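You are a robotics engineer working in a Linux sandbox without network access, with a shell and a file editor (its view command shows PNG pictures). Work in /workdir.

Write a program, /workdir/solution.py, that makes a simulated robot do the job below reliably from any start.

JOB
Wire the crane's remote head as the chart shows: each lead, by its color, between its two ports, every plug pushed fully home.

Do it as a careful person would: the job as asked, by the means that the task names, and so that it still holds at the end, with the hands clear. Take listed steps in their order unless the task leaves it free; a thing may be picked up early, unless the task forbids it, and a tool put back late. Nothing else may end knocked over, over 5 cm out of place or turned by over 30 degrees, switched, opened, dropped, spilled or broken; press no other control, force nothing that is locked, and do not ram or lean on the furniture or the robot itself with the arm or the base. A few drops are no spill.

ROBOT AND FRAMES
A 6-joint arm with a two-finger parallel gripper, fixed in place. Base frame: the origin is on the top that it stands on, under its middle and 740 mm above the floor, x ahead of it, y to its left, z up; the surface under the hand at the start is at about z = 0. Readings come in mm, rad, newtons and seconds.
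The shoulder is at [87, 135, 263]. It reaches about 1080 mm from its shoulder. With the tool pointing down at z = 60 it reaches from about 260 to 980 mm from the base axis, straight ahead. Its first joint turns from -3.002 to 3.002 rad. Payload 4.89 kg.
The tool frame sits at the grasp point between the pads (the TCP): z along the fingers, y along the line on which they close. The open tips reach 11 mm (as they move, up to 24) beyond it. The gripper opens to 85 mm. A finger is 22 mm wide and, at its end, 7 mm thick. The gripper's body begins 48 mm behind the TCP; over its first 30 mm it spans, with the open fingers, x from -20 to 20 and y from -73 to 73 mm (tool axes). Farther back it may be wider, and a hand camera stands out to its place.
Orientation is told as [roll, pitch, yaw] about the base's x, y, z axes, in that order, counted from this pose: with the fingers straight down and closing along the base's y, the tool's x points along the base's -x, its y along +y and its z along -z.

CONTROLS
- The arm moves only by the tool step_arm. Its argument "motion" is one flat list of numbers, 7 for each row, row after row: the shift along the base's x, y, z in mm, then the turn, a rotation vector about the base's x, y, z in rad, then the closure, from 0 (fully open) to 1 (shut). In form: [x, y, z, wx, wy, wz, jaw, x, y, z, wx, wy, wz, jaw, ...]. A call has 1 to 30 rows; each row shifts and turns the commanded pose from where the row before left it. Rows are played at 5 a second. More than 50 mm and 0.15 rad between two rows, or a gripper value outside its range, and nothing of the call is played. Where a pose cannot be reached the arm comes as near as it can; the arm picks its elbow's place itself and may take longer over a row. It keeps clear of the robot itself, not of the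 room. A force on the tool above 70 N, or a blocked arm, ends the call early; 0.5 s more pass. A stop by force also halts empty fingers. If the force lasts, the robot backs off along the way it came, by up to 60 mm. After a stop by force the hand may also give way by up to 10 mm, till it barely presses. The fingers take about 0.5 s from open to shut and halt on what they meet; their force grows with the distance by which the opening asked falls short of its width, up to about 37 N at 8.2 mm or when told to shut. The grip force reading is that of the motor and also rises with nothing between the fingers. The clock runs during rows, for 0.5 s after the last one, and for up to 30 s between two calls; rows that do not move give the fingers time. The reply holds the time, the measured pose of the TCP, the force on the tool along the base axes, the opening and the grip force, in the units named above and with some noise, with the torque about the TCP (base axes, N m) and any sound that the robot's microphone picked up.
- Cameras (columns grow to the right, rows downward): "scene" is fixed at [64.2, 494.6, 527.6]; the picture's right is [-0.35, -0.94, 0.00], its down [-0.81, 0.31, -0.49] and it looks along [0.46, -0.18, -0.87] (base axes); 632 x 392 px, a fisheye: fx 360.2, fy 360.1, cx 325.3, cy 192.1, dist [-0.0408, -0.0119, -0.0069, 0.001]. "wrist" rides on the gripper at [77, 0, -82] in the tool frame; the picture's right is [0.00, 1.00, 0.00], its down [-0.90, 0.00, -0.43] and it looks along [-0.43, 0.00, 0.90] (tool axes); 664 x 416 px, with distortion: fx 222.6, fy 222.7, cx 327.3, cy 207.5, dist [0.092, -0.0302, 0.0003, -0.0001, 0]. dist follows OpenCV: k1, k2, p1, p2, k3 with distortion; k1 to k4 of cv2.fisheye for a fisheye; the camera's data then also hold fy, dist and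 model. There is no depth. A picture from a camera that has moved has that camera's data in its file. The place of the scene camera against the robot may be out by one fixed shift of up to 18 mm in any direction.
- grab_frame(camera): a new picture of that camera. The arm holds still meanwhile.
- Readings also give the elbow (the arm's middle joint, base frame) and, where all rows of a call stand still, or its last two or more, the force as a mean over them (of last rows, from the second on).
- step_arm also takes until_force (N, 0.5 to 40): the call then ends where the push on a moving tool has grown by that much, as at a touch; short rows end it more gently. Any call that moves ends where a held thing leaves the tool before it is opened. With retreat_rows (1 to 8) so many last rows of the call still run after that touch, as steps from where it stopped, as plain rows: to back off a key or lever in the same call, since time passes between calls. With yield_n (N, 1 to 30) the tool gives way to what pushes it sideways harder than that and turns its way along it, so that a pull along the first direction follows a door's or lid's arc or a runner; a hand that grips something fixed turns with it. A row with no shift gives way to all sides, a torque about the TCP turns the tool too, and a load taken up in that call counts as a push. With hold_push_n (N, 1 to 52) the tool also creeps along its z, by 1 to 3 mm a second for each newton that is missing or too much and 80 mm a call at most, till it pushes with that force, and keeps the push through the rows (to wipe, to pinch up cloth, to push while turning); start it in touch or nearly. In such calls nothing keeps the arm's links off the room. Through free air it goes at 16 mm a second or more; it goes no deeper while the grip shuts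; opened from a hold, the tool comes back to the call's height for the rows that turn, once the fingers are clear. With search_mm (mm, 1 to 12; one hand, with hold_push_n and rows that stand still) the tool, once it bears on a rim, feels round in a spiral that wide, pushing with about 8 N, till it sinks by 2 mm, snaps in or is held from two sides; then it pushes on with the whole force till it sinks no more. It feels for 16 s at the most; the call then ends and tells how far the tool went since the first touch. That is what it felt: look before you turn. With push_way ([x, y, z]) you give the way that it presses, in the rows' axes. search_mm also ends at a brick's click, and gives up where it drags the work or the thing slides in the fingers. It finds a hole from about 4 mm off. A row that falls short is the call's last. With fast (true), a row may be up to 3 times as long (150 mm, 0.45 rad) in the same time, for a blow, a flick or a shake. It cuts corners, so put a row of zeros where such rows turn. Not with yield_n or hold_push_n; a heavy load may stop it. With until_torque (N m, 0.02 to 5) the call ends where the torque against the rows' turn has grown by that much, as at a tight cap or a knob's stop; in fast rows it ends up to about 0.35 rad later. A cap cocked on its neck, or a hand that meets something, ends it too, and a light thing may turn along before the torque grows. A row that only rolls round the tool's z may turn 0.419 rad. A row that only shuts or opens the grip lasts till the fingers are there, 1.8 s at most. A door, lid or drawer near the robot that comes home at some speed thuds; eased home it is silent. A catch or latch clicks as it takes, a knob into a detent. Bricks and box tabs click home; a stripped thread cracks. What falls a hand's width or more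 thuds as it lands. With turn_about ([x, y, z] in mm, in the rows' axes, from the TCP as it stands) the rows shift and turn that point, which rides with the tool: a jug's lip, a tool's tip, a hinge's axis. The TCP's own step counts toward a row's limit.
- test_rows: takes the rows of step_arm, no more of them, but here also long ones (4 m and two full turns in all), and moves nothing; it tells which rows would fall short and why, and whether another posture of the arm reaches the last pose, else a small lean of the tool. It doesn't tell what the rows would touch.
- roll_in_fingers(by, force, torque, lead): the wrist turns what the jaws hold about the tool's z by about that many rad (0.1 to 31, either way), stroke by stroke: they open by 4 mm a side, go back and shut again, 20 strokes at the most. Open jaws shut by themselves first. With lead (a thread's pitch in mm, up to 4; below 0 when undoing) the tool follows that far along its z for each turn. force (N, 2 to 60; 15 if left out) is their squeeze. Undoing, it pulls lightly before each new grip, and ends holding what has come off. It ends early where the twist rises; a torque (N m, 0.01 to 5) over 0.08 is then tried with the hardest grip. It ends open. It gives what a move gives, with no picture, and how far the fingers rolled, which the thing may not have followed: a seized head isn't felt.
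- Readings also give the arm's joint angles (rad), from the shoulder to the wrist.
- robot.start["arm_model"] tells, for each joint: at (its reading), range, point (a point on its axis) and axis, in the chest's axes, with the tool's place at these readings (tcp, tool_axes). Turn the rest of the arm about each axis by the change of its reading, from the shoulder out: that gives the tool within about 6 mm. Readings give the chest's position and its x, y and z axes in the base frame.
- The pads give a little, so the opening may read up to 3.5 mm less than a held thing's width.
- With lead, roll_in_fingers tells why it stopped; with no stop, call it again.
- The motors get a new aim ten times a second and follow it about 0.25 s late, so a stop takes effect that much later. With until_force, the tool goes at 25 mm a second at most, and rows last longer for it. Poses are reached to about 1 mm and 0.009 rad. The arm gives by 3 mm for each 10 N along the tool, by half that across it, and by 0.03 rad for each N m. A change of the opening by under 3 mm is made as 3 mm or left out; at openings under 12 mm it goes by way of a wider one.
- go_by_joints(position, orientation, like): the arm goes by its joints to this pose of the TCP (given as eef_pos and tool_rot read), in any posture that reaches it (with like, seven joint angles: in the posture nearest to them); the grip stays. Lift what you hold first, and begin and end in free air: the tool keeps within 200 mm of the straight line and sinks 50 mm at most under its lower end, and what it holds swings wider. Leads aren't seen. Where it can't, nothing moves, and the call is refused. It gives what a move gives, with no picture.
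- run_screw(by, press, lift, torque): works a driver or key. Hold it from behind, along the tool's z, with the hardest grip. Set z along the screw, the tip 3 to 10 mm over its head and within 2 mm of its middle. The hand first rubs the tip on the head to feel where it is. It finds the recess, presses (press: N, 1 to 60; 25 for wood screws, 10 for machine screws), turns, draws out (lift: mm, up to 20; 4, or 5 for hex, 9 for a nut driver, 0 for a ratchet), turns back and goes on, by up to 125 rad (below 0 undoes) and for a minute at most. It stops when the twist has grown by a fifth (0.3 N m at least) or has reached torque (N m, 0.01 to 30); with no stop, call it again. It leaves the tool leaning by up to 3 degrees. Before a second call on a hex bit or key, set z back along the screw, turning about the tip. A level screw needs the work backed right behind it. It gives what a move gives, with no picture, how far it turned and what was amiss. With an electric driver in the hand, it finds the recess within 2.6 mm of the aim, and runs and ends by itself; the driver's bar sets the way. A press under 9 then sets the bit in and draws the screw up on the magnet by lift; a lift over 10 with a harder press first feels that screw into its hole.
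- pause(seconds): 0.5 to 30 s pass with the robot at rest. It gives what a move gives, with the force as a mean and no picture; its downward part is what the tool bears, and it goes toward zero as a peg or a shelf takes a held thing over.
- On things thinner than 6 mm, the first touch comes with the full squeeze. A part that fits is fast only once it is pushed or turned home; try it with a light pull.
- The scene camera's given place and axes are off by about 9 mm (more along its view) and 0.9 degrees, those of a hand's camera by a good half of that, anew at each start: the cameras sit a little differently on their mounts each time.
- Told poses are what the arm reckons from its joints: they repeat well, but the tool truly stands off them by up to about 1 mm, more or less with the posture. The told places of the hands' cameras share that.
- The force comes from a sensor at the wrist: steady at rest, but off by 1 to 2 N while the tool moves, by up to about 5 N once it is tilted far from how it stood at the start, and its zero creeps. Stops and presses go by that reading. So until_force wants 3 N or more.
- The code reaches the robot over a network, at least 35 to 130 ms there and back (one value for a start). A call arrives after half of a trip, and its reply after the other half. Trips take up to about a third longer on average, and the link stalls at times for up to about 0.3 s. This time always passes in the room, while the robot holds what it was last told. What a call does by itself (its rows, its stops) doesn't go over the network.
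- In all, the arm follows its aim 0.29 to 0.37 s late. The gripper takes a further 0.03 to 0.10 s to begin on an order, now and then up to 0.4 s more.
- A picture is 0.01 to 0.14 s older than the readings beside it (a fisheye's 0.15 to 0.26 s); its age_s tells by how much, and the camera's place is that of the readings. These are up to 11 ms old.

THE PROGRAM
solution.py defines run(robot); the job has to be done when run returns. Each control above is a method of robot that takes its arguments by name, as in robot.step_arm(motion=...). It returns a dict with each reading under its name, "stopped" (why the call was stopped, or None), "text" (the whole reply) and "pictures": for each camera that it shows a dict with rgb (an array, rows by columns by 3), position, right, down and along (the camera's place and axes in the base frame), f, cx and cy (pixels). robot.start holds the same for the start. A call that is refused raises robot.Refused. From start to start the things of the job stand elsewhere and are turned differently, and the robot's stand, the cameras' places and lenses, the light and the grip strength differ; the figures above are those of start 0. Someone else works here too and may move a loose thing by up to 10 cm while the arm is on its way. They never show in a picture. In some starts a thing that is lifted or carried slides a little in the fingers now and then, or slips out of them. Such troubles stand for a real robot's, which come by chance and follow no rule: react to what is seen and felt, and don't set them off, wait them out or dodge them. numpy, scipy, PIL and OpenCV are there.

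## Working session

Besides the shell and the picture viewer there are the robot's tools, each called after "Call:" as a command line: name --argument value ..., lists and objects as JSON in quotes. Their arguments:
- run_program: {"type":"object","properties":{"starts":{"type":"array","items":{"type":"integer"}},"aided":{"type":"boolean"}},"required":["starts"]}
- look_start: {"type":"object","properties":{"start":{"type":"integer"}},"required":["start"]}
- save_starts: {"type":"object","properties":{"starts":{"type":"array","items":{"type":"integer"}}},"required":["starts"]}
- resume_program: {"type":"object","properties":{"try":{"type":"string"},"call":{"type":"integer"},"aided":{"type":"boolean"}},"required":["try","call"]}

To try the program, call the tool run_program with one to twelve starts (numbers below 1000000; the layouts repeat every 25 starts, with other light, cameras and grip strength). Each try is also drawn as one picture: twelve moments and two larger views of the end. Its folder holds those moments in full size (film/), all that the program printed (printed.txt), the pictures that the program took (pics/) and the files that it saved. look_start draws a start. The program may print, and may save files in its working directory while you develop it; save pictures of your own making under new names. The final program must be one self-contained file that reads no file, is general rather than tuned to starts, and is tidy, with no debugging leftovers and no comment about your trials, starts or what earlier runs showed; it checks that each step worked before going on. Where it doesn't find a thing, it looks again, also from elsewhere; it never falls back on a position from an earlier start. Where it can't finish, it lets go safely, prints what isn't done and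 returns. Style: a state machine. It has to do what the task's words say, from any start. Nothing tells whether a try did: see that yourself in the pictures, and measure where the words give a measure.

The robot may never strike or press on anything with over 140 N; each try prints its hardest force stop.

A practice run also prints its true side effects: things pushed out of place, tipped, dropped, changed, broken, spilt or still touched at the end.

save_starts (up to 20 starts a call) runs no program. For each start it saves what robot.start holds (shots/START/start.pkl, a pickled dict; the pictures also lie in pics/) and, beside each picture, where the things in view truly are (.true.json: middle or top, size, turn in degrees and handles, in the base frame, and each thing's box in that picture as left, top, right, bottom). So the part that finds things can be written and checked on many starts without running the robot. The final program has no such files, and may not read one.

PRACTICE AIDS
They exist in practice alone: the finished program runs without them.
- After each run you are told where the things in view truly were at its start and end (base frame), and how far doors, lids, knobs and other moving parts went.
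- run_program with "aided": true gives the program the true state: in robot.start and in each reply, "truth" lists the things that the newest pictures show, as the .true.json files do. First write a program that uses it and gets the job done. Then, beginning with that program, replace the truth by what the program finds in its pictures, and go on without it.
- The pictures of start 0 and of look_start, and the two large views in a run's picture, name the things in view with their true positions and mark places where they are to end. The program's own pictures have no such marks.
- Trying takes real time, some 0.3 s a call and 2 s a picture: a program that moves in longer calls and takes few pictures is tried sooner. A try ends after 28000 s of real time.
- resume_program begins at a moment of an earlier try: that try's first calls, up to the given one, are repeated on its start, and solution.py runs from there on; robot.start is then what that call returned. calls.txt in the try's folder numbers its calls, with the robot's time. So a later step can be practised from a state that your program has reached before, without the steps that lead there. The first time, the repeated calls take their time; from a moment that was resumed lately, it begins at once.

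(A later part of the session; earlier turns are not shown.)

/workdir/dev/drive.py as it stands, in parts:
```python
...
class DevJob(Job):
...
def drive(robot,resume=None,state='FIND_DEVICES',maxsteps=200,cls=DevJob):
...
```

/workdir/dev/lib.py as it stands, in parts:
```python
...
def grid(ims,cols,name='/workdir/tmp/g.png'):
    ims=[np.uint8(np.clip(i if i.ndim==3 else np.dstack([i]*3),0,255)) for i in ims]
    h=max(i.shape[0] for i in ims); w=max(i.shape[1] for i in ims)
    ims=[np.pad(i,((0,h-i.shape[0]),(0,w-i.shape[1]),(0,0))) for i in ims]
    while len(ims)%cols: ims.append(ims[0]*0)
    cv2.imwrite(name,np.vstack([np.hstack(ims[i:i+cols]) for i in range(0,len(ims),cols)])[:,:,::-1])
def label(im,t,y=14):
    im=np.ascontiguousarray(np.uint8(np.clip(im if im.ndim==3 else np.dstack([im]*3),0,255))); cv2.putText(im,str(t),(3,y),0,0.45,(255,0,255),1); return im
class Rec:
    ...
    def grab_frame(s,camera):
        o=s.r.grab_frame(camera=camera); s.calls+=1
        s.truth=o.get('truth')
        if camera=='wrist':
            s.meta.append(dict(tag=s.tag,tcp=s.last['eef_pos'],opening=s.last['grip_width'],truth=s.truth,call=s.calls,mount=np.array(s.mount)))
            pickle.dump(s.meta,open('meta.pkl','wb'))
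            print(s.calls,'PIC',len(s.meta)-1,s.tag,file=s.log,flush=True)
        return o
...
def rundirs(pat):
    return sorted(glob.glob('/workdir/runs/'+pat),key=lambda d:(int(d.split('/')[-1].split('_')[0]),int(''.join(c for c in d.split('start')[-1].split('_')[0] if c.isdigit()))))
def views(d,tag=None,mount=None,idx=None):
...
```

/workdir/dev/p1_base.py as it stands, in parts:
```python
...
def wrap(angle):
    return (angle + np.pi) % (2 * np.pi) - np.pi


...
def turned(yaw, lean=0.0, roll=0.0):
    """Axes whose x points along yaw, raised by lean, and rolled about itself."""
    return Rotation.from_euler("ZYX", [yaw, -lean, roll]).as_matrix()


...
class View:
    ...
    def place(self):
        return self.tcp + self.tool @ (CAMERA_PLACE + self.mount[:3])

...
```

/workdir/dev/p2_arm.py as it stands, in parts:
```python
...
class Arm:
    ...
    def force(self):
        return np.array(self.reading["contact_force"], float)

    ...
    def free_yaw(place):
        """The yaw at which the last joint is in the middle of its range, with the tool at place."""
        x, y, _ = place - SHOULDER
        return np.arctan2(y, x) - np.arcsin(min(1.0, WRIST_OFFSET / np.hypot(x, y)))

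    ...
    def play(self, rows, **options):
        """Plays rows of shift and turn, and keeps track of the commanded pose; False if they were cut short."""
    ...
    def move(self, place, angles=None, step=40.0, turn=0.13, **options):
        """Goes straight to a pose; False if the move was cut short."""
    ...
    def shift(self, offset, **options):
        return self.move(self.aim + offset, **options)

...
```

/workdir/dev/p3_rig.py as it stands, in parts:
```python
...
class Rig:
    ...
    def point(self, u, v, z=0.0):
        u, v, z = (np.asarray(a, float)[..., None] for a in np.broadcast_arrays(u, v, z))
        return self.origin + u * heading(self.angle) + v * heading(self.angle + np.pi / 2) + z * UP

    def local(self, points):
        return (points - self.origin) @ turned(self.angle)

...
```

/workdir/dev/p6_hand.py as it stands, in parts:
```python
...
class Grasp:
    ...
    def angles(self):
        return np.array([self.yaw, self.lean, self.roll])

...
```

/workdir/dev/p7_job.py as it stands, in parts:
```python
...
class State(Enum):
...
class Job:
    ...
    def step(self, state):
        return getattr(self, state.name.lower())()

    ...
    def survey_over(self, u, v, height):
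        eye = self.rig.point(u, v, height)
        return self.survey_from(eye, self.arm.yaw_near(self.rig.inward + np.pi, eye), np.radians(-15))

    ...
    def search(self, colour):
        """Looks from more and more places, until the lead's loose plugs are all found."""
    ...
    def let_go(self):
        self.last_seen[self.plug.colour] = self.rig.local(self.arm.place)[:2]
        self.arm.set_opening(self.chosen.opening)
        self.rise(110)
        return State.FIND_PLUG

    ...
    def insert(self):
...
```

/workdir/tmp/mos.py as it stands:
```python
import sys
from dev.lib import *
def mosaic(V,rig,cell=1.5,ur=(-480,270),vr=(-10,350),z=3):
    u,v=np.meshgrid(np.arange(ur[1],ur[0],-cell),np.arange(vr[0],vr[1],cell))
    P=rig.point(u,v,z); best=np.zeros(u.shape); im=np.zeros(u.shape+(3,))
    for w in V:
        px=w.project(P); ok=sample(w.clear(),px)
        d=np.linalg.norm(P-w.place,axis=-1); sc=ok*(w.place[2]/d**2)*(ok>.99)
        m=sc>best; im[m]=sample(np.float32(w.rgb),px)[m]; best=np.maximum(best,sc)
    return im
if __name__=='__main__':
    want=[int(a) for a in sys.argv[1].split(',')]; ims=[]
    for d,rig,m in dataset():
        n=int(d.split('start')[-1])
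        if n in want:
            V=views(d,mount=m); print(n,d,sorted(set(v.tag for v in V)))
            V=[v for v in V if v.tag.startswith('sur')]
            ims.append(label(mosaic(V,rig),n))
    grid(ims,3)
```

View /workdir/tmp/g.png

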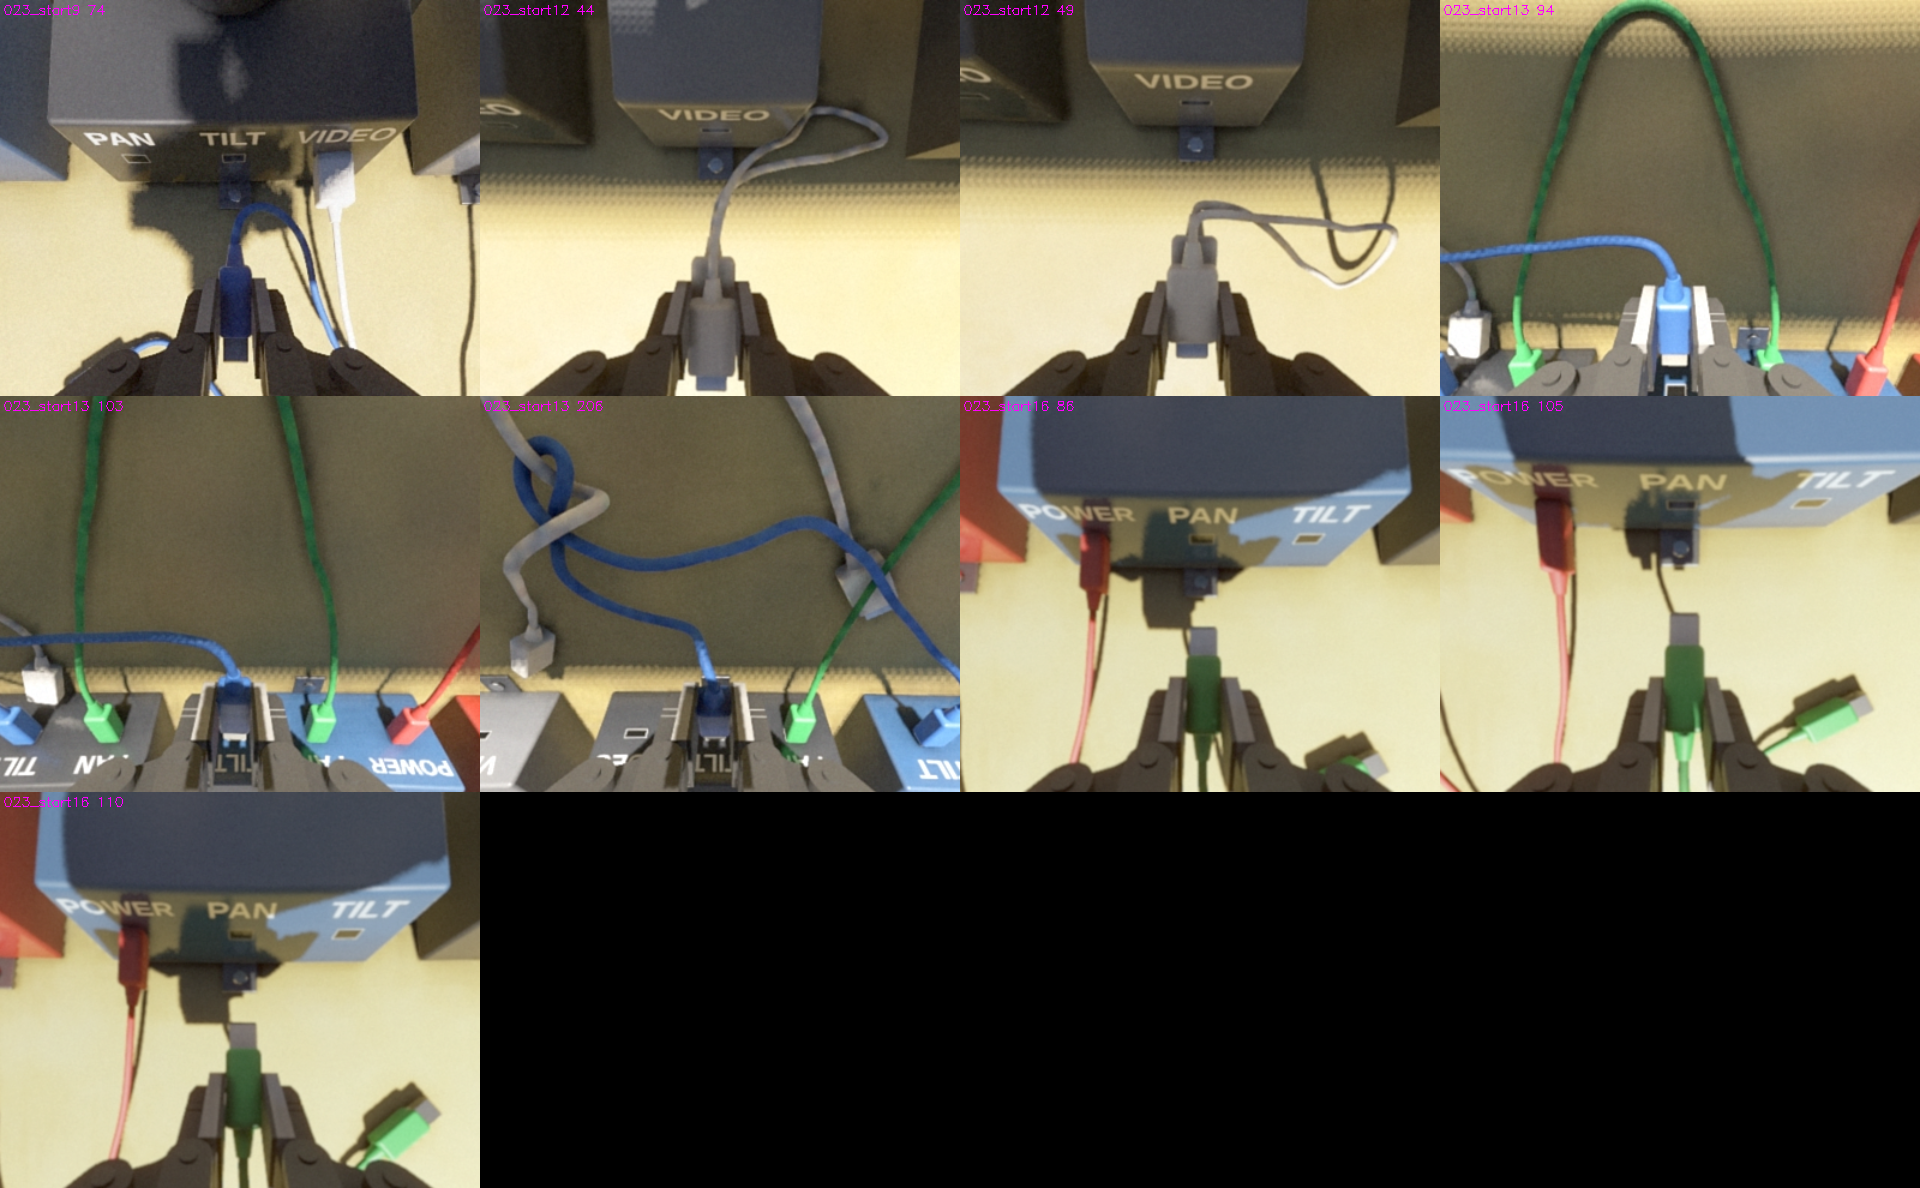

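```bash
cd /workdir && sed -i '1s/.*/import sys; sys.path.insert(0,"\/workdir")/' tmp/mos.py && python tmp/mos.py 1,2,3,4,6,7,8,9,10,11,12,13 >/dev/null && cp tmp/g.png tmp/g1.png && python tmp/mos.py 14,15,16,17,18,19,21,22,24 > /dev/null
```

```text
(no output)
```

View /workdir/tmp/g1.png

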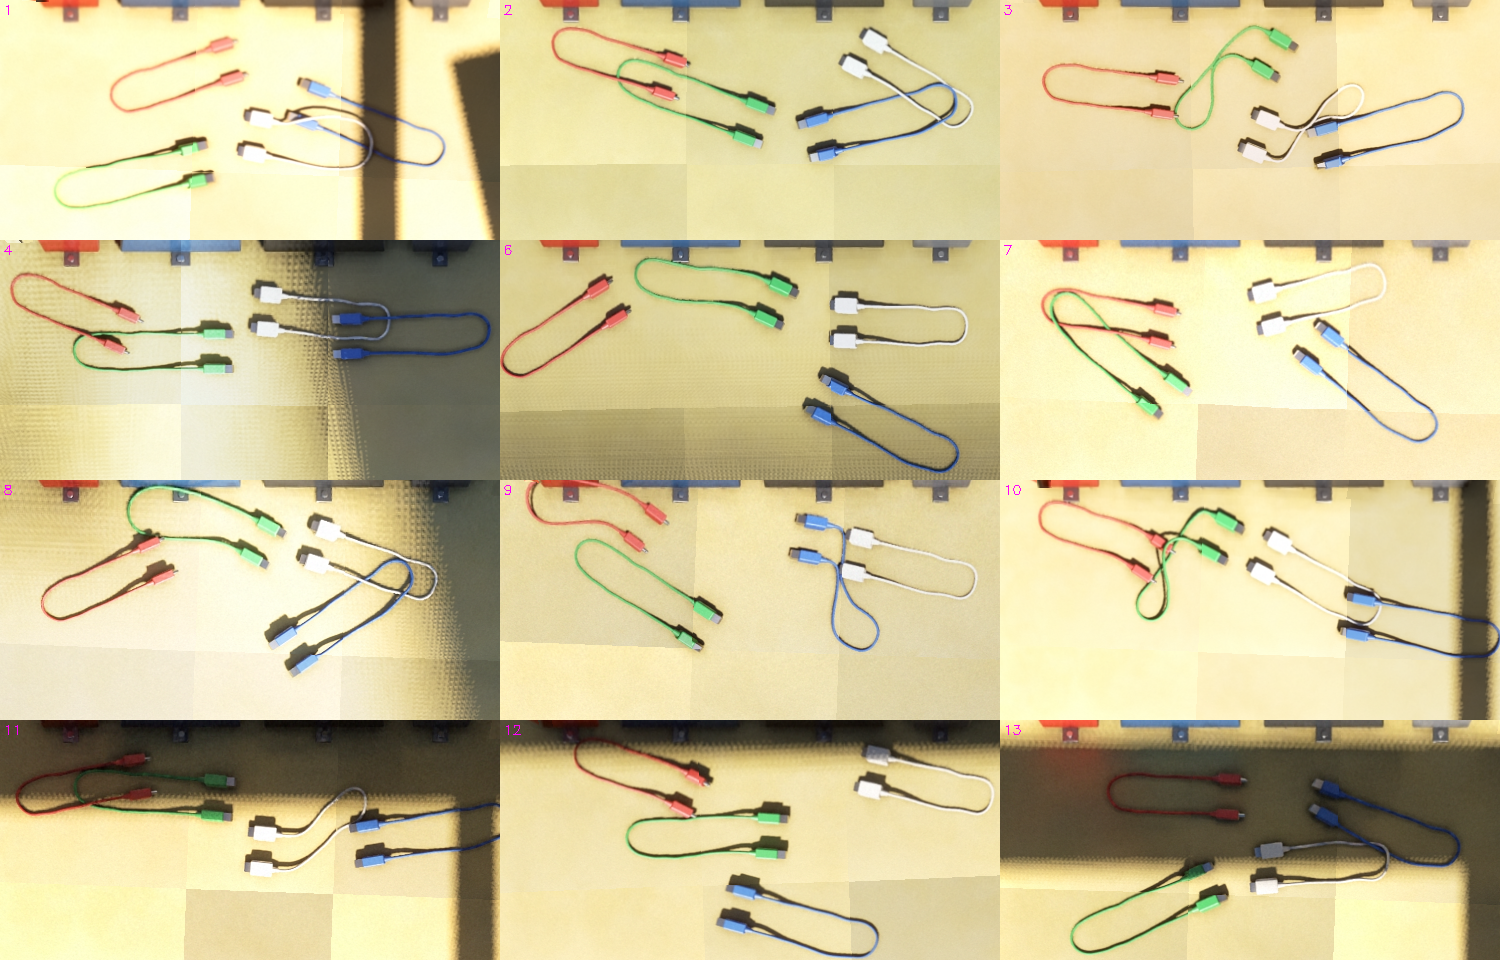

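View /workdir/tmp/g.png

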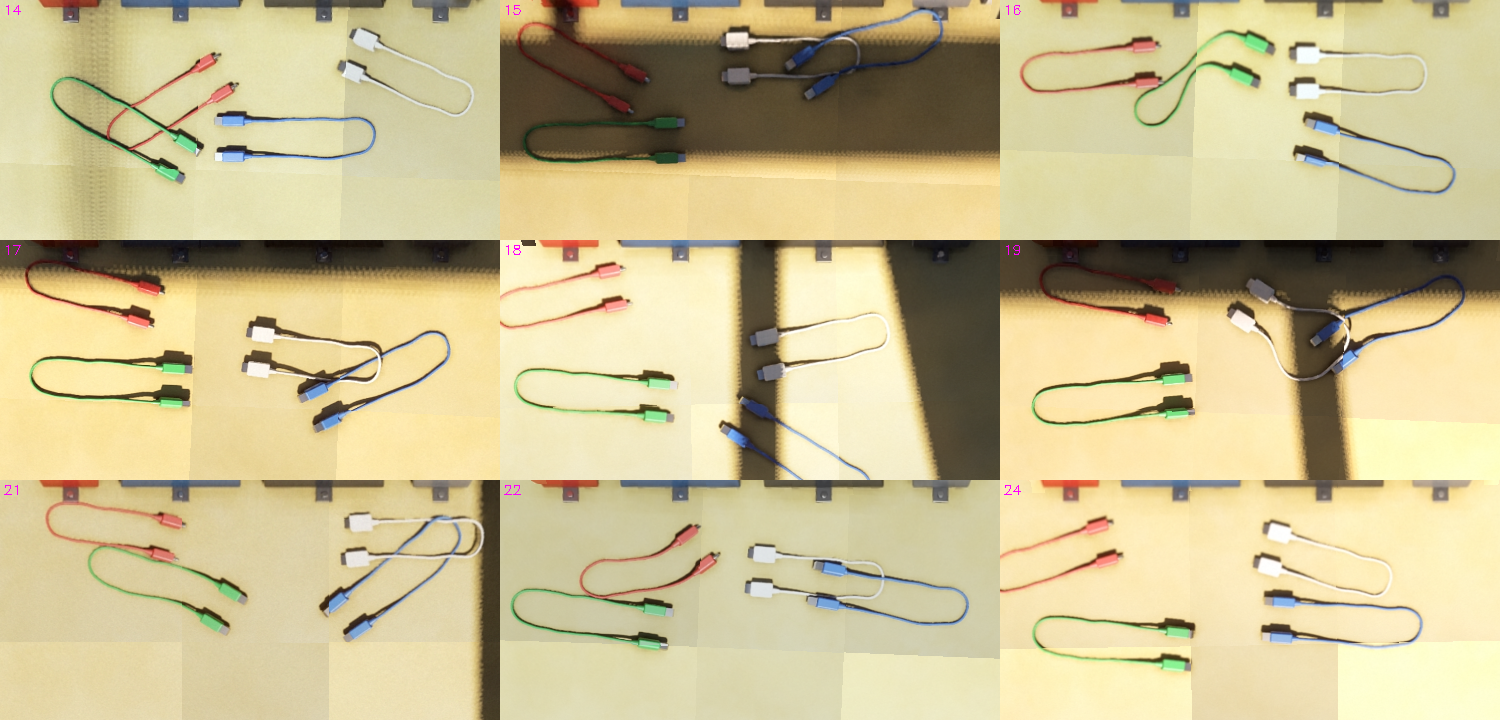

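```bash
cd /workdir && cat > solution.py <<'EOF'
import sys; sys.path.insert(0,"/workdir")
from dev.drive import *
def raw(job,r,col):
    return [(np.round(job.rig.local(np.array(t['centre']))).astype(int).tolist(),round(np.degrees(wrap(D(t['yaw']+90)-job.rig.inward))),t['tilt'],t['foot_top_z']) for t in r.truth if t['name']==col+' plug']
def run(robot):
    r=Rec(robot); job=DevJob(r); a=job.arm
    st=State.FIND_DEVICES
    while st is not State.FIND_PLUG: st=job.step(st)
    rig=job.rig
    for col,u in (('white',-390),('green',0),('blue',-215),('red',165)):
        job.surveys=[job.survey_over(uu,vv,260) for uu,vv in SEARCH_SPOTS[:3]]
        ps=job.search(col)
        if not ps: print(col,'none'); continue
        job.plug=max(ps,key=lambda p:rig.local(p.centre)[1]); job.in_way_of='red'
        st=job.step(State.INSPECT)
        if st is not State.GRASP or job.step(st) is not State.MOVE_ASIDE: print(col,'nograsp'); continue
        r.tag='lift'
        ang=a.angles.copy(); sw=wrap(rig.inward-job.plug.yaw)
        if abs(ang[0]+sw-a.free_yaw(rig.point(u,200)))>2.8: print('range')
        a.shift(380*UP,step=15,until_force=8); f=a.force@turned(rig.angle)
        r.grab_frame('scene')
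        a.move(rig.point(u,330,400),ang+[sw,0,0],step=20); a.play(np.zeros((8,6)))
        r.grab_frame('scene'); h=raw(job,r,col)
        a.move(rig.point(u,300,300),step=8); a.move(rig.point(u,200,190),step=10); a.move(rig.point(u,90,60),step=10); a.move(rig.point(u,70,job.chosen.place[2]+1),step=5,until_force=6)
        job.let_go(); job.survey_over(u,200,300)
        print(col,'F',np.round(f,1),'hang',h,'laid',raw(job,r,col))
    a.move(rig.point(-110,250,500)); r.tag='end'; job.survey_over(-110,200,480)
    print({w:open('moves.txt').read().count(w) for w in ('thud','left the','out of reach')})
EOF
```

```text
(no output)
```

Call:
run_program --starts '[13,8,2]' --aided true

```text
start 13: the program ran to its end; ended at 324 s after 158 calls; force stops 0; side effects: none; picture: runs/027_start13/film.png
truly, at the start (base frame, mm): red lead middle [330.0, -723.0, 3.0]; red plug middle [362.0, -613.0, 7.0], turned -3.0 degrees; red plug middle [310.0, -610.0, 7.0], turned -3.0 degrees; green lead middle [520.0, -769.0, 3.0]; green plug middle [493.0, -640.0, 7.0], turned 23.0 degrees; green plug middle [445.0, -661.0, 7.0], turned 23.0 degrees; blue lead middle [393.0, -356.0, 4.0]; blue plug middle [362.0, -477.0, 7.0], turned 150.0 degrees; blue plug middle [323.0, -471.0, 7.0], turned 160.0 degrees; white lead middle [434.0, -450.0, 5.0]; white plug middle [468.0, -565.0, 7.0], turned -175.0 degrees; white plug middle [416.0, -557.0, 7.0], turned -173.0 degrees
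truly, at the end (base frame, mm): red lead middle [402.0, -909.0, 7.0]; red plug middle [395.0, -809.0, 7.0], turned 162.0 degrees; red plug middle [418.0, -790.0, 7.0], turned -176.0 degrees; green lead middle [429.0, -736.0, 4.0]; green plug middle [311.0, -700.0, 7.0], turned 76.0 degrees; green plug middle [330.0, -654.0, 7.0], turned 43.0 degrees; blue lead middle [469.0, -487.0, 3.0]; blue plug middle [291.0, -476.0, 7.0], turned 87.0 degrees; blue plug middle [533.0, -335.0, 7.0], turned 1.0 degrees; white lead middle [452.0, -269.0, 24.0]; white plug middle [293.0, -300.0, 7.0], turned 91.0 degrees; white plug middle [605.0, -292.0, 7.0], turned 56.0 degrees
white F [-0.6 -0.5 -0.9] hang [([-390, 322, 381], 0, 90, [374.0, 387.0]), ([-417, 410, 39], -166, 4, [16.0, 59.0])] laid [([-390, 62, 8], 1, 90, [0.0, 13.0]), ([-398, 374, 8], -34, 90, [0.0, 13.0])]
green F [-0.6 -0.8 -0.3] hang [([-12, 306, 382], -14, 92, [373.0, 389.0]), ([13, 266, 21], 134, 44, [-4.0, 43.0])] laid [([-5, 62, 10], -5, 80, [-2.0, 20.0]), ([-29, 145, 8], -65, 90, [0.0, 14.0])]
blue F [-0.4  0.3 -0.2] hang [([-214, 319, 382], 0, 90, [374.0, 388.0]), ([-234, 328, 19], 178, 40, [-3.0, 40.0])] laid [([-214, 60, 8], -3, 89, [0.0, 15.0]), ([-355, 302, 8], -89, 90, [0.0, 14.0])]
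range
red F [-0.9 -0.4 -0.5] hang [([-37, 165, 386], -78, 90, [378.0, 392.0]), ([60, 198, 43], 98, 4, [20.0, 63.0])] laid [([119, 164, 8], 72, 93, [0.0, 15.0]), ([100, 187, 8], 94, 90, [0.0, 13.0])]
{'thud': 1, 'left the': 0, 'out of reach': 9}

start 8: the program ran to its end; ended at 322 s after 157 calls; force stops 0; side effects: none; picture: runs/027_start8/film.png
truly, at the start (base frame, mm): red lead middle [385.0, -827.0, 3.0]; red plug middle [364.0, -714.0, 7.0], turned 23.0 degrees; red plug middle [317.0, -734.0, 7.0], turned 23.0 degrees; green lead middle [275.0, -685.0, 5.0]; green plug middle [340.0, -577.0, 7.0], turned -28.0 degrees; green plug middle [294.0, -553.0, 7.0], turned -28.0 degrees; blue lead middle [405.0, -417.0, 4.0]; blue plug middle [499.0, -508.0, 7.0], turned -145.0 degrees; blue plug middle [457.0, -538.0, 7.0], turned -146.0 degrees; white lead middle [356.0, -378.0, 4.0]; white plug middle [345.0, -492.0, 7.0], turned 163.0 degrees; white plug middle [296.0, -475.0, 7.0], turned 161.0 degrees; wiring chart middle [-23.0, -585.0, 183.0], turned 90.0 degrees
truly, at the end (base frame, mm): red lead middle [382.0, -929.0, 5.0]; red plug middle [297.0, -848.0, 8.0], turned 49.0 degrees; red plug middle [463.0, -848.0, 7.0], turned -49.0 degrees; green lead middle [531.0, -731.0, 20.0]; green plug middle [442.0, -640.0, 8.0], turned 60.0 degrees; green plug middle [392.0, -748.0, 8.0], turned 64.0 degrees; blue lead middle [446.0, -497.0, 3.0]; blue plug middle [293.0, -476.0, 7.0], turned 80.0 degrees; blue plug middle [383.0, -400.0, 7.0], turned 66.0 degrees; white lead middle [469.0, -336.0, 3.0]; white plug middle [293.0, -299.0, 7.0], turned 86.0 degrees; white plug middle [639.0, -282.0, 7.0], turned -62.0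 degrees
white F [ 0.3 -0.1 -0.5] hang [([-390, 324, 382], 0, 95, [374.0, 390.0]), ([-400, 413, 34], -173, 2, [13.0, 55.0])] laid [([-391, 63, 7], -4, 87, [0.0, 15.0]), ([-408, 409, 7], -152, 90, [0.0, 13.0])]
range
green F [-0.   0.1 -0.6] hang [([-75, 190, 384], -75, 90, [377.0, 391.0]), ([66, 138, 20], 116, 43, [-2.0, 42.0])] laid [([-50, 212, 8], 59, 90, [0.0, 15.0]), ([63, 148, 17], -79, 102, [5.0, 29.0])]
blue F [-0.   0.4 -0.3] hang [([-215, 322, 381], 0, 90, [374.0, 388.0]), ([-222, 318, 18], -174, 41, [-3.0, 40.0])] laid [([-214, 63, 7], -10, 88, [0.0, 15.0]), ([-290, 153, 7], -24, 90, [0.0, 14.0])]
red F [-0.2 -0.1 -0.6] hang [([60, 182, 384], -49, 90, [378.0, 391.0]), ([121, 258, 40], 127, 4, [19.0, 61.0])] laid [([158, 67, 8], -41, 83, [-1.0, 17.0]), ([158, 233, 7], -139, 90, [0.0, 13.0])]
{'thud': 1, 'left the': 0, 'out of reach': 8}

start 2: the program ran to its end; ended at 330 s after 158 calls; force stops 0; side effects: none; picture: runs/027_start2/film.png
truly, at the start (base frame, mm): red lead middle [760.0, 303.0, 4.0]; red plug middle [663.0, 363.0, 7.0], turned 72.0 degrees; red plug middle [645.0, 313.0, 7.0], turned 71.0 degrees; green lead middle [649.0, 358.0, 3.0]; green plug middle [538.0, 429.0, 7.0], turned 69.0 degrees; green plug middle [520.0, 380.0, 7.0], turned 69.0 degrees; blue lead middle [312.0, 393.0, 4.0]; blue plug middle [427.0, 451.0, 7.0], turned -77.0 degrees; blue plug middle [445.0, 402.0, 7.0], turned -73.0 degrees; white lead middle [270.0, 358.0, 4.0]; white plug middle [382.0, 320.0, 7.0], turned -117.0 degrees; white plug middle [352.0, 281.0, 7.0], turned -120.0 degrees; wiring chart middle [520.0, -18.0, 183.0], turned -180.0 degrees
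truly, at the end (base frame, mm): red lead middle [874.0, 435.0, 6.0]; red plug middle [811.0, 293.0, 9.0], turned -42.0 degrees; red plug middle [765.0, 550.0, 7.0], turned -123.0 degrees; green lead middle [736.0, 489.0, 6.0]; green plug middle [622.0, 465.0, 9.0], turned -105.0 degrees; green plug middle [598.0, 490.0, 7.0], turned -80.0 degrees; blue lead middle [461.0, 470.0, 4.0]; blue plug middle [425.0, 293.0, 7.0], turned 166.0 degrees; blue plug middle [326.0, 515.0, 9.0], turned -137.0 degrees; white lead middle [284.0, 472.0, 4.0]; white plug middle [249.0, 296.0, 8.0], turned 170.0 degrees; white plug middle [224.0, 641.0, 7.0], turned 27.0 degrees
white F [ 0.2 -0.1 -1.4] hang [([-390, 323, 382], 1, 89, [375.0, 388.0]), ([-394, 393, 37], -172, 2, [16.0, 57.0])] laid [([-391, 63, 7], -4, 85, [-1.0, 16.0]), ([-415, 411, 7], -151, 90, [0.0, 13.0])]
range
green F [ 0.8  0.2 -0.7] hang [([-61, 251, 384], -63, 90, [377.0, 392.0]), ([-92, 134, 22], 80, 38, [-1.0, 46.0])] laid [([-7, 242, 10], 65, 90, [0.0, 20.0]), ([-44, 274, 8], 97, 90, [0.0, 15.0])]
blue F [ 0.3 -0.  -0.7] hang [([-216, 321, 381], 1, 90, [374.0, 388.0]), ([-318, 279, 21], -140, 40, [-2.0, 44.0])] laid [([-215, 63, 7], -14, 88, [0.0, 15.0]), ([-314, 285, 9], 43, 94, [0.0, 18.0])]
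red F [ 0.5 -0.4 -0.9] hang [([87, 260, 383], -20, 90, [376.0, 389.0]), ([116, 322, 36], 153, 3, [15.0, 57.0])] laid [([171, 62, 9], 138, 97, [0.0, 18.0]), ([125, 319, 7], 57, 90, [0.0, 13.0])]
{'thud': 1, 'left the': 0, 'out of reach': 8}
```

```bash
cd /workdir && python - <<'EOF'
import sys; sys.path.insert(0,'/workdir')
from dev.lib import *
ims=[]
for d in rundirs('027_*'):
    V=views(d); L=[v for v in V if v.tag in('lift','end')]
    sc=sorted(glob.glob(d+'/pics/*_scene.png'))
    print(d,len(L),len(sc))
    ims+= [label(v.rgb,d[-8:]+v.tag) for v in (L[0],L[2],L[-1])]
grid([cv2.resize(i,None,fx=.9,fy=.9) for i in ims],3)
EOF
grep -n "thud" runs/027_*/moves.txt | cut -c1-220
```

```text
/workdir/runs/027_start2 14 9
/workdir/runs/027_start8 14 9
/workdir/runs/027_start13 14 9
runs/027_start13/moves.txt:144:152 lift t 314.8 2 {} [400.1, -821.1, 185.9] [0.014, 0.012, 1.733] F [0.1, 1.0, 0.7] w 27.9 0.0 q7 -3.06  ['mean force: [0.12, 0.66, 0.83]', 'heard: thud']
runs/027_start2/moves.txt:86:90 lift t 172.4 2 {} [636.8, 464.1, 219.4] [0.021, -0.002, -2.719] F [0.5, 0.5, 0.3] w 30.0 0.0 q7 -3.061  ['mean force: [0.46, 0.51, 0.17]', 'heard: thud']
runs/027_start8/moves.txt:86:90 lift t 176.1 2 {} [414.4, -689.2, 166.8] [0.016, 0.002, 1.798] F [0.4, 0.4, 0.4] w 29.5 0.0 q7 -3.063  ['mean force: [0.22, 0.13, 0.19]', 'heard: thud']
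```

View /workdir/tmp/g.png

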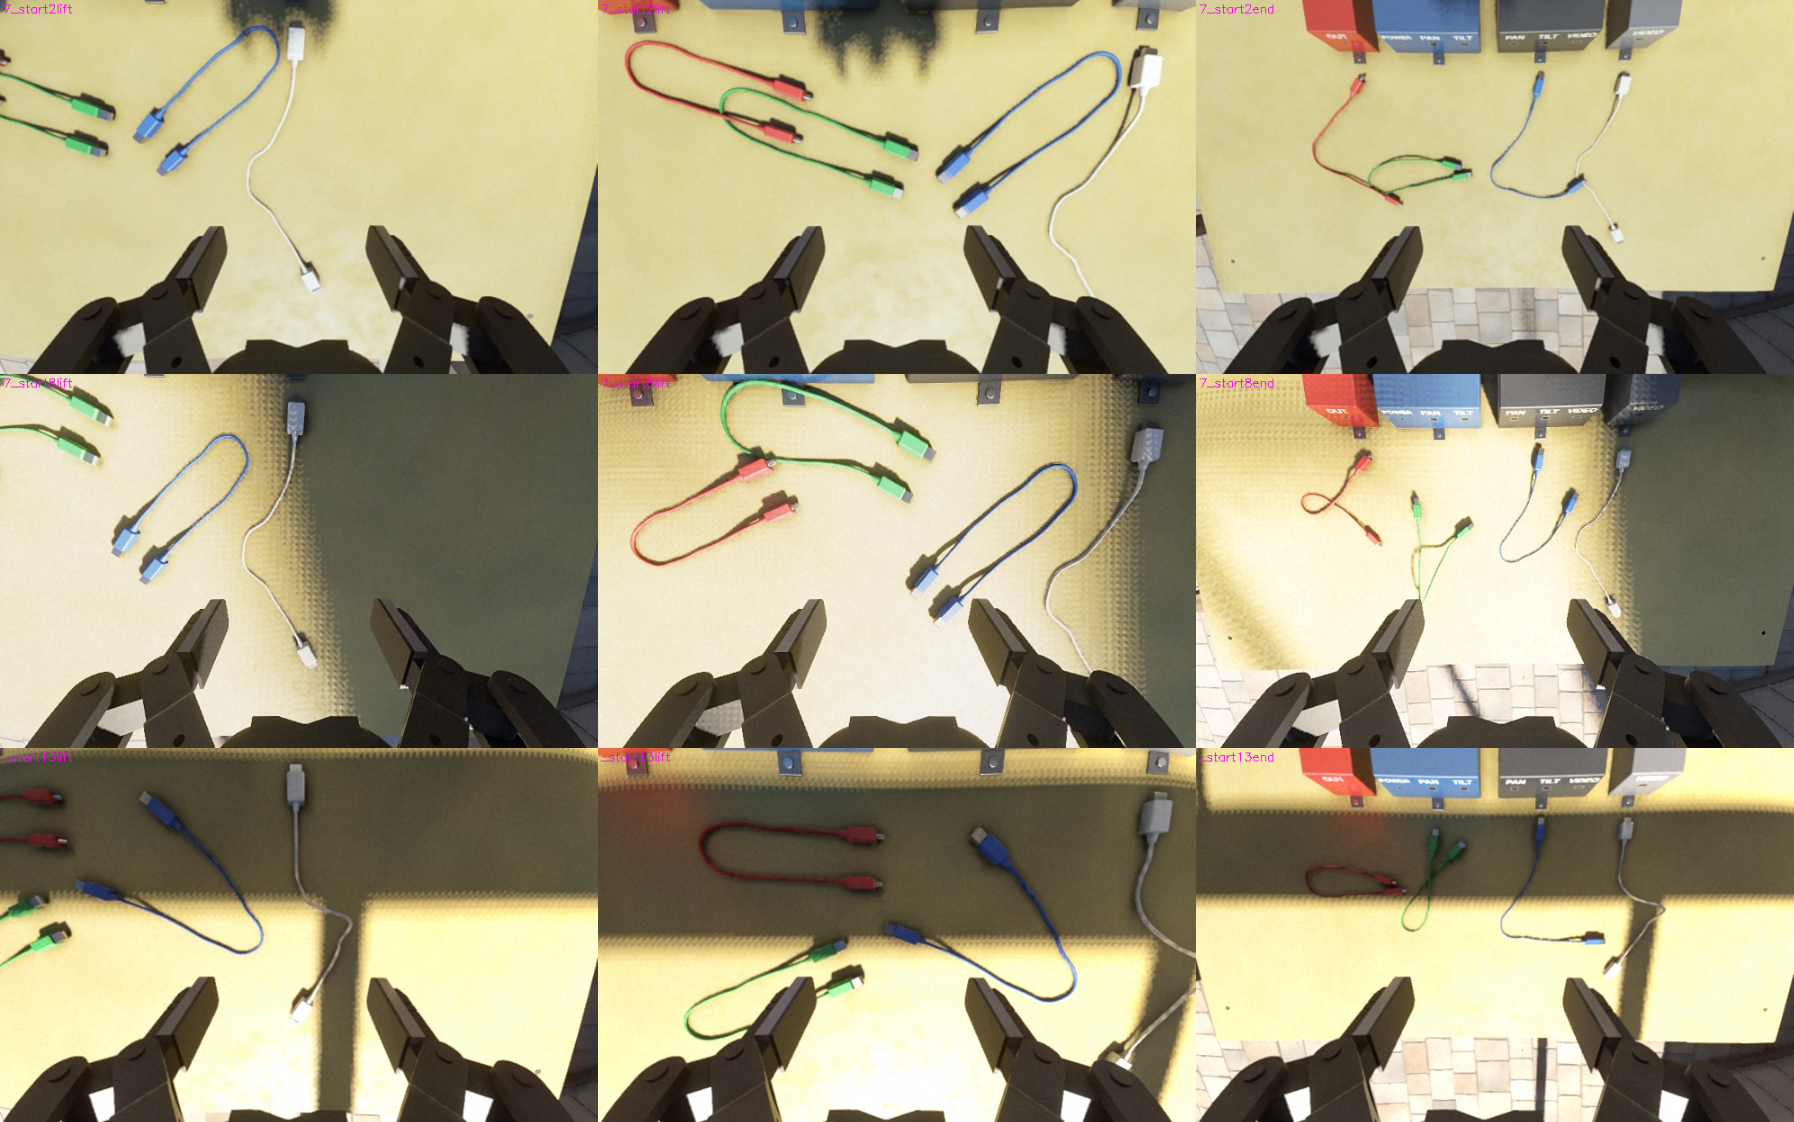

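```bash
cd /workdir && tail -3 runs/027_start13/calls.txt | cut -c1-100; cat > solution.py <<'EOF'
import sys; sys.path.insert(0,"/workdir")
from dev.drive import *
import dev.lib as L
L.ORDER=('white',)
def run(robot):
    drive(robot,resume=('027_start13',158),state='FIND_PLUG',maxsteps=18)
EOF
```

```text
156 321.7 s step_arm
157 323.9 s step_arm
158 324.0 s grab_frame
```

Call:
resume_program --try "027_start13" --call 158 --aided true

```text
start 13: the program ran to its end; ended at 429 s after 77 calls; force stops 0; side effects: none; picture: runs/028_start13/film.png
truly, at the start (base frame, mm): red lead middle [330.0, -723.0, 3.0]; red plug middle [362.0, -613.0, 7.0], turned -3.0 degrees; red plug middle [310.0, -610.0, 7.0], turned -3.0 degrees; green lead middle [520.0, -769.0, 3.0]; green plug middle [493.0, -640.0, 7.0], turned 23.0 degrees; green plug middle [445.0, -661.0, 7.0], turned 23.0 degrees; blue lead middle [393.0, -356.0, 4.0]; blue plug middle [362.0, -477.0, 7.0], turned 150.0 degrees; blue plug middle [323.0, -471.0, 7.0], turned 160.0 degrees; white lead middle [434.0, -450.0, 5.0]; white plug middle [468.0, -565.0, 7.0], turned -175.0 degrees; white plug middle [416.0, -557.0, 7.0], turned -173.0 degrees
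truly, at the end (base frame, mm): red lead middle [402.0, -909.0, 7.0]; red plug middle [395.0, -809.0, 7.0], turned 162.0 degrees; red plug middle [418.0, -790.0, 7.0], turned -176.0 degrees; green lead middle [429.0, -736.0, 4.0]; green plug middle [311.0, -700.0, 7.0], turned 76.0 degrees; green plug middle [330.0, -654.0, 7.0], turned 43.0 degrees; blue lead middle [469.0, -487.0, 3.0]; blue plug middle [291.0, -476.0, 7.0], turned 87.0 degrees; blue plug middle [533.0, -335.0, 7.0], turned 1.0 degrees; white lead middle [348.0, -364.0, 26.0]; white plug middle [242.0, -300.0, 40.0], turned 90.0 degrees; white plug middle [242.0, -415.0, 39.0], turned -90.0 degrees
Not done: red plug in battery OUT, red plug in controller POWER, green plug in controller PAN, blue plug in controller TILT, green plug in head PAN, blue plug in head TILT
W W | {} | calls 235 pics 17 t 428.9
```

```bash
cd /workdir && cat runs/028*/log.txt | cut -c1-230
```

```text
[158|0] FIND_PLUG -> INSPECT white (-391,68,7) hd-0 m0.90 err(-1.3,-0.4,-0.5) dy-1.2 tp0 -> monitor VIDEO cpu0.4
   grasp lean0 roll0 back4 lift1.5 op36 swing-0 foul0 clr26
[160|1] INSPECT -> GRASP white (-390,68,7) hd0 m0.91 err(-1.0,-0.2,-0.5) dy-0.6 tp0 -> monitor VIDEO cpu0.1
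[165|3] GRASP -> CARRY w20.8 held(4.4,0.0,-18.6) cpu0.1
[171|4] CARRY -> INSERT inhand err(1.1,-0.1,-0.2) pitch0 yaw-0 cpu0.0
   push 10.6:0 8.9:1 6.9:5 5.6:7 4.2:15 0.2:9S 0.2:16 True
[175|5] INSERT -> CHECK_PORT  cpu0.0
   seated? monitor VIDEO True m0.90 (-0.4,2.4,0.0) true (-0.0,-0.0,0.5)
[187|5] CHECK_PORT -> FIND_PLUG  cpu0.1
[190|6] FIND_PLUG -> INSPECT white (-401,367,7) hd169 m0.88 err(8.1,-0.9,-0.5) dy-179.7 tp0 -> head VIDEO cpu0.1
   grasp lean0 roll0 back4 lift1.5 op36 swing-169 foul0 clr197
[192|7] INSPECT -> GRASP white (-401,366,7) hd169 m0.88 err(9.2,-0.6,-0.5) dy179.9 tp0 -> head VIDEO cpu0.2
[197|9] GRASP -> CARRY w20.8 held(4.1,0.0,-18.5) cpu0.1
[203|10] CARRY -> INSERT inhand err(9.7,0.3,-0.0) pitch4 yaw-179 cpu0.0
   push 10.7:-0 8.5:1 6.7:5 5.6:8 4.2:13 0.3:8S 0.1:14 True
[207|11] INSERT -> CHECK_PORT  cpu0.0
   seated? head VIDEO True m0.92 (0.4,3.2,0.0) true (-0.0,-9.0,-0.6)
[219|11] CHECK_PORT -> FIND_PLUG  cpu0.1
[223|12] FIND_PLUG -> CHECK_ALL  cpu0.0
   seated? head VIDEO True m0.92 (0.2,2.7,0.0) true (-0.0,-9.0,-0.6)
   seated? monitor VIDEO True m0.90 (-0.3,2.0,0.0) true (-0.0,-0.0,0.6)
[223|12] CHECK_ALL -> FINISH  cpu0.2
[233|17] FINISH -> END  cpu0.0
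```

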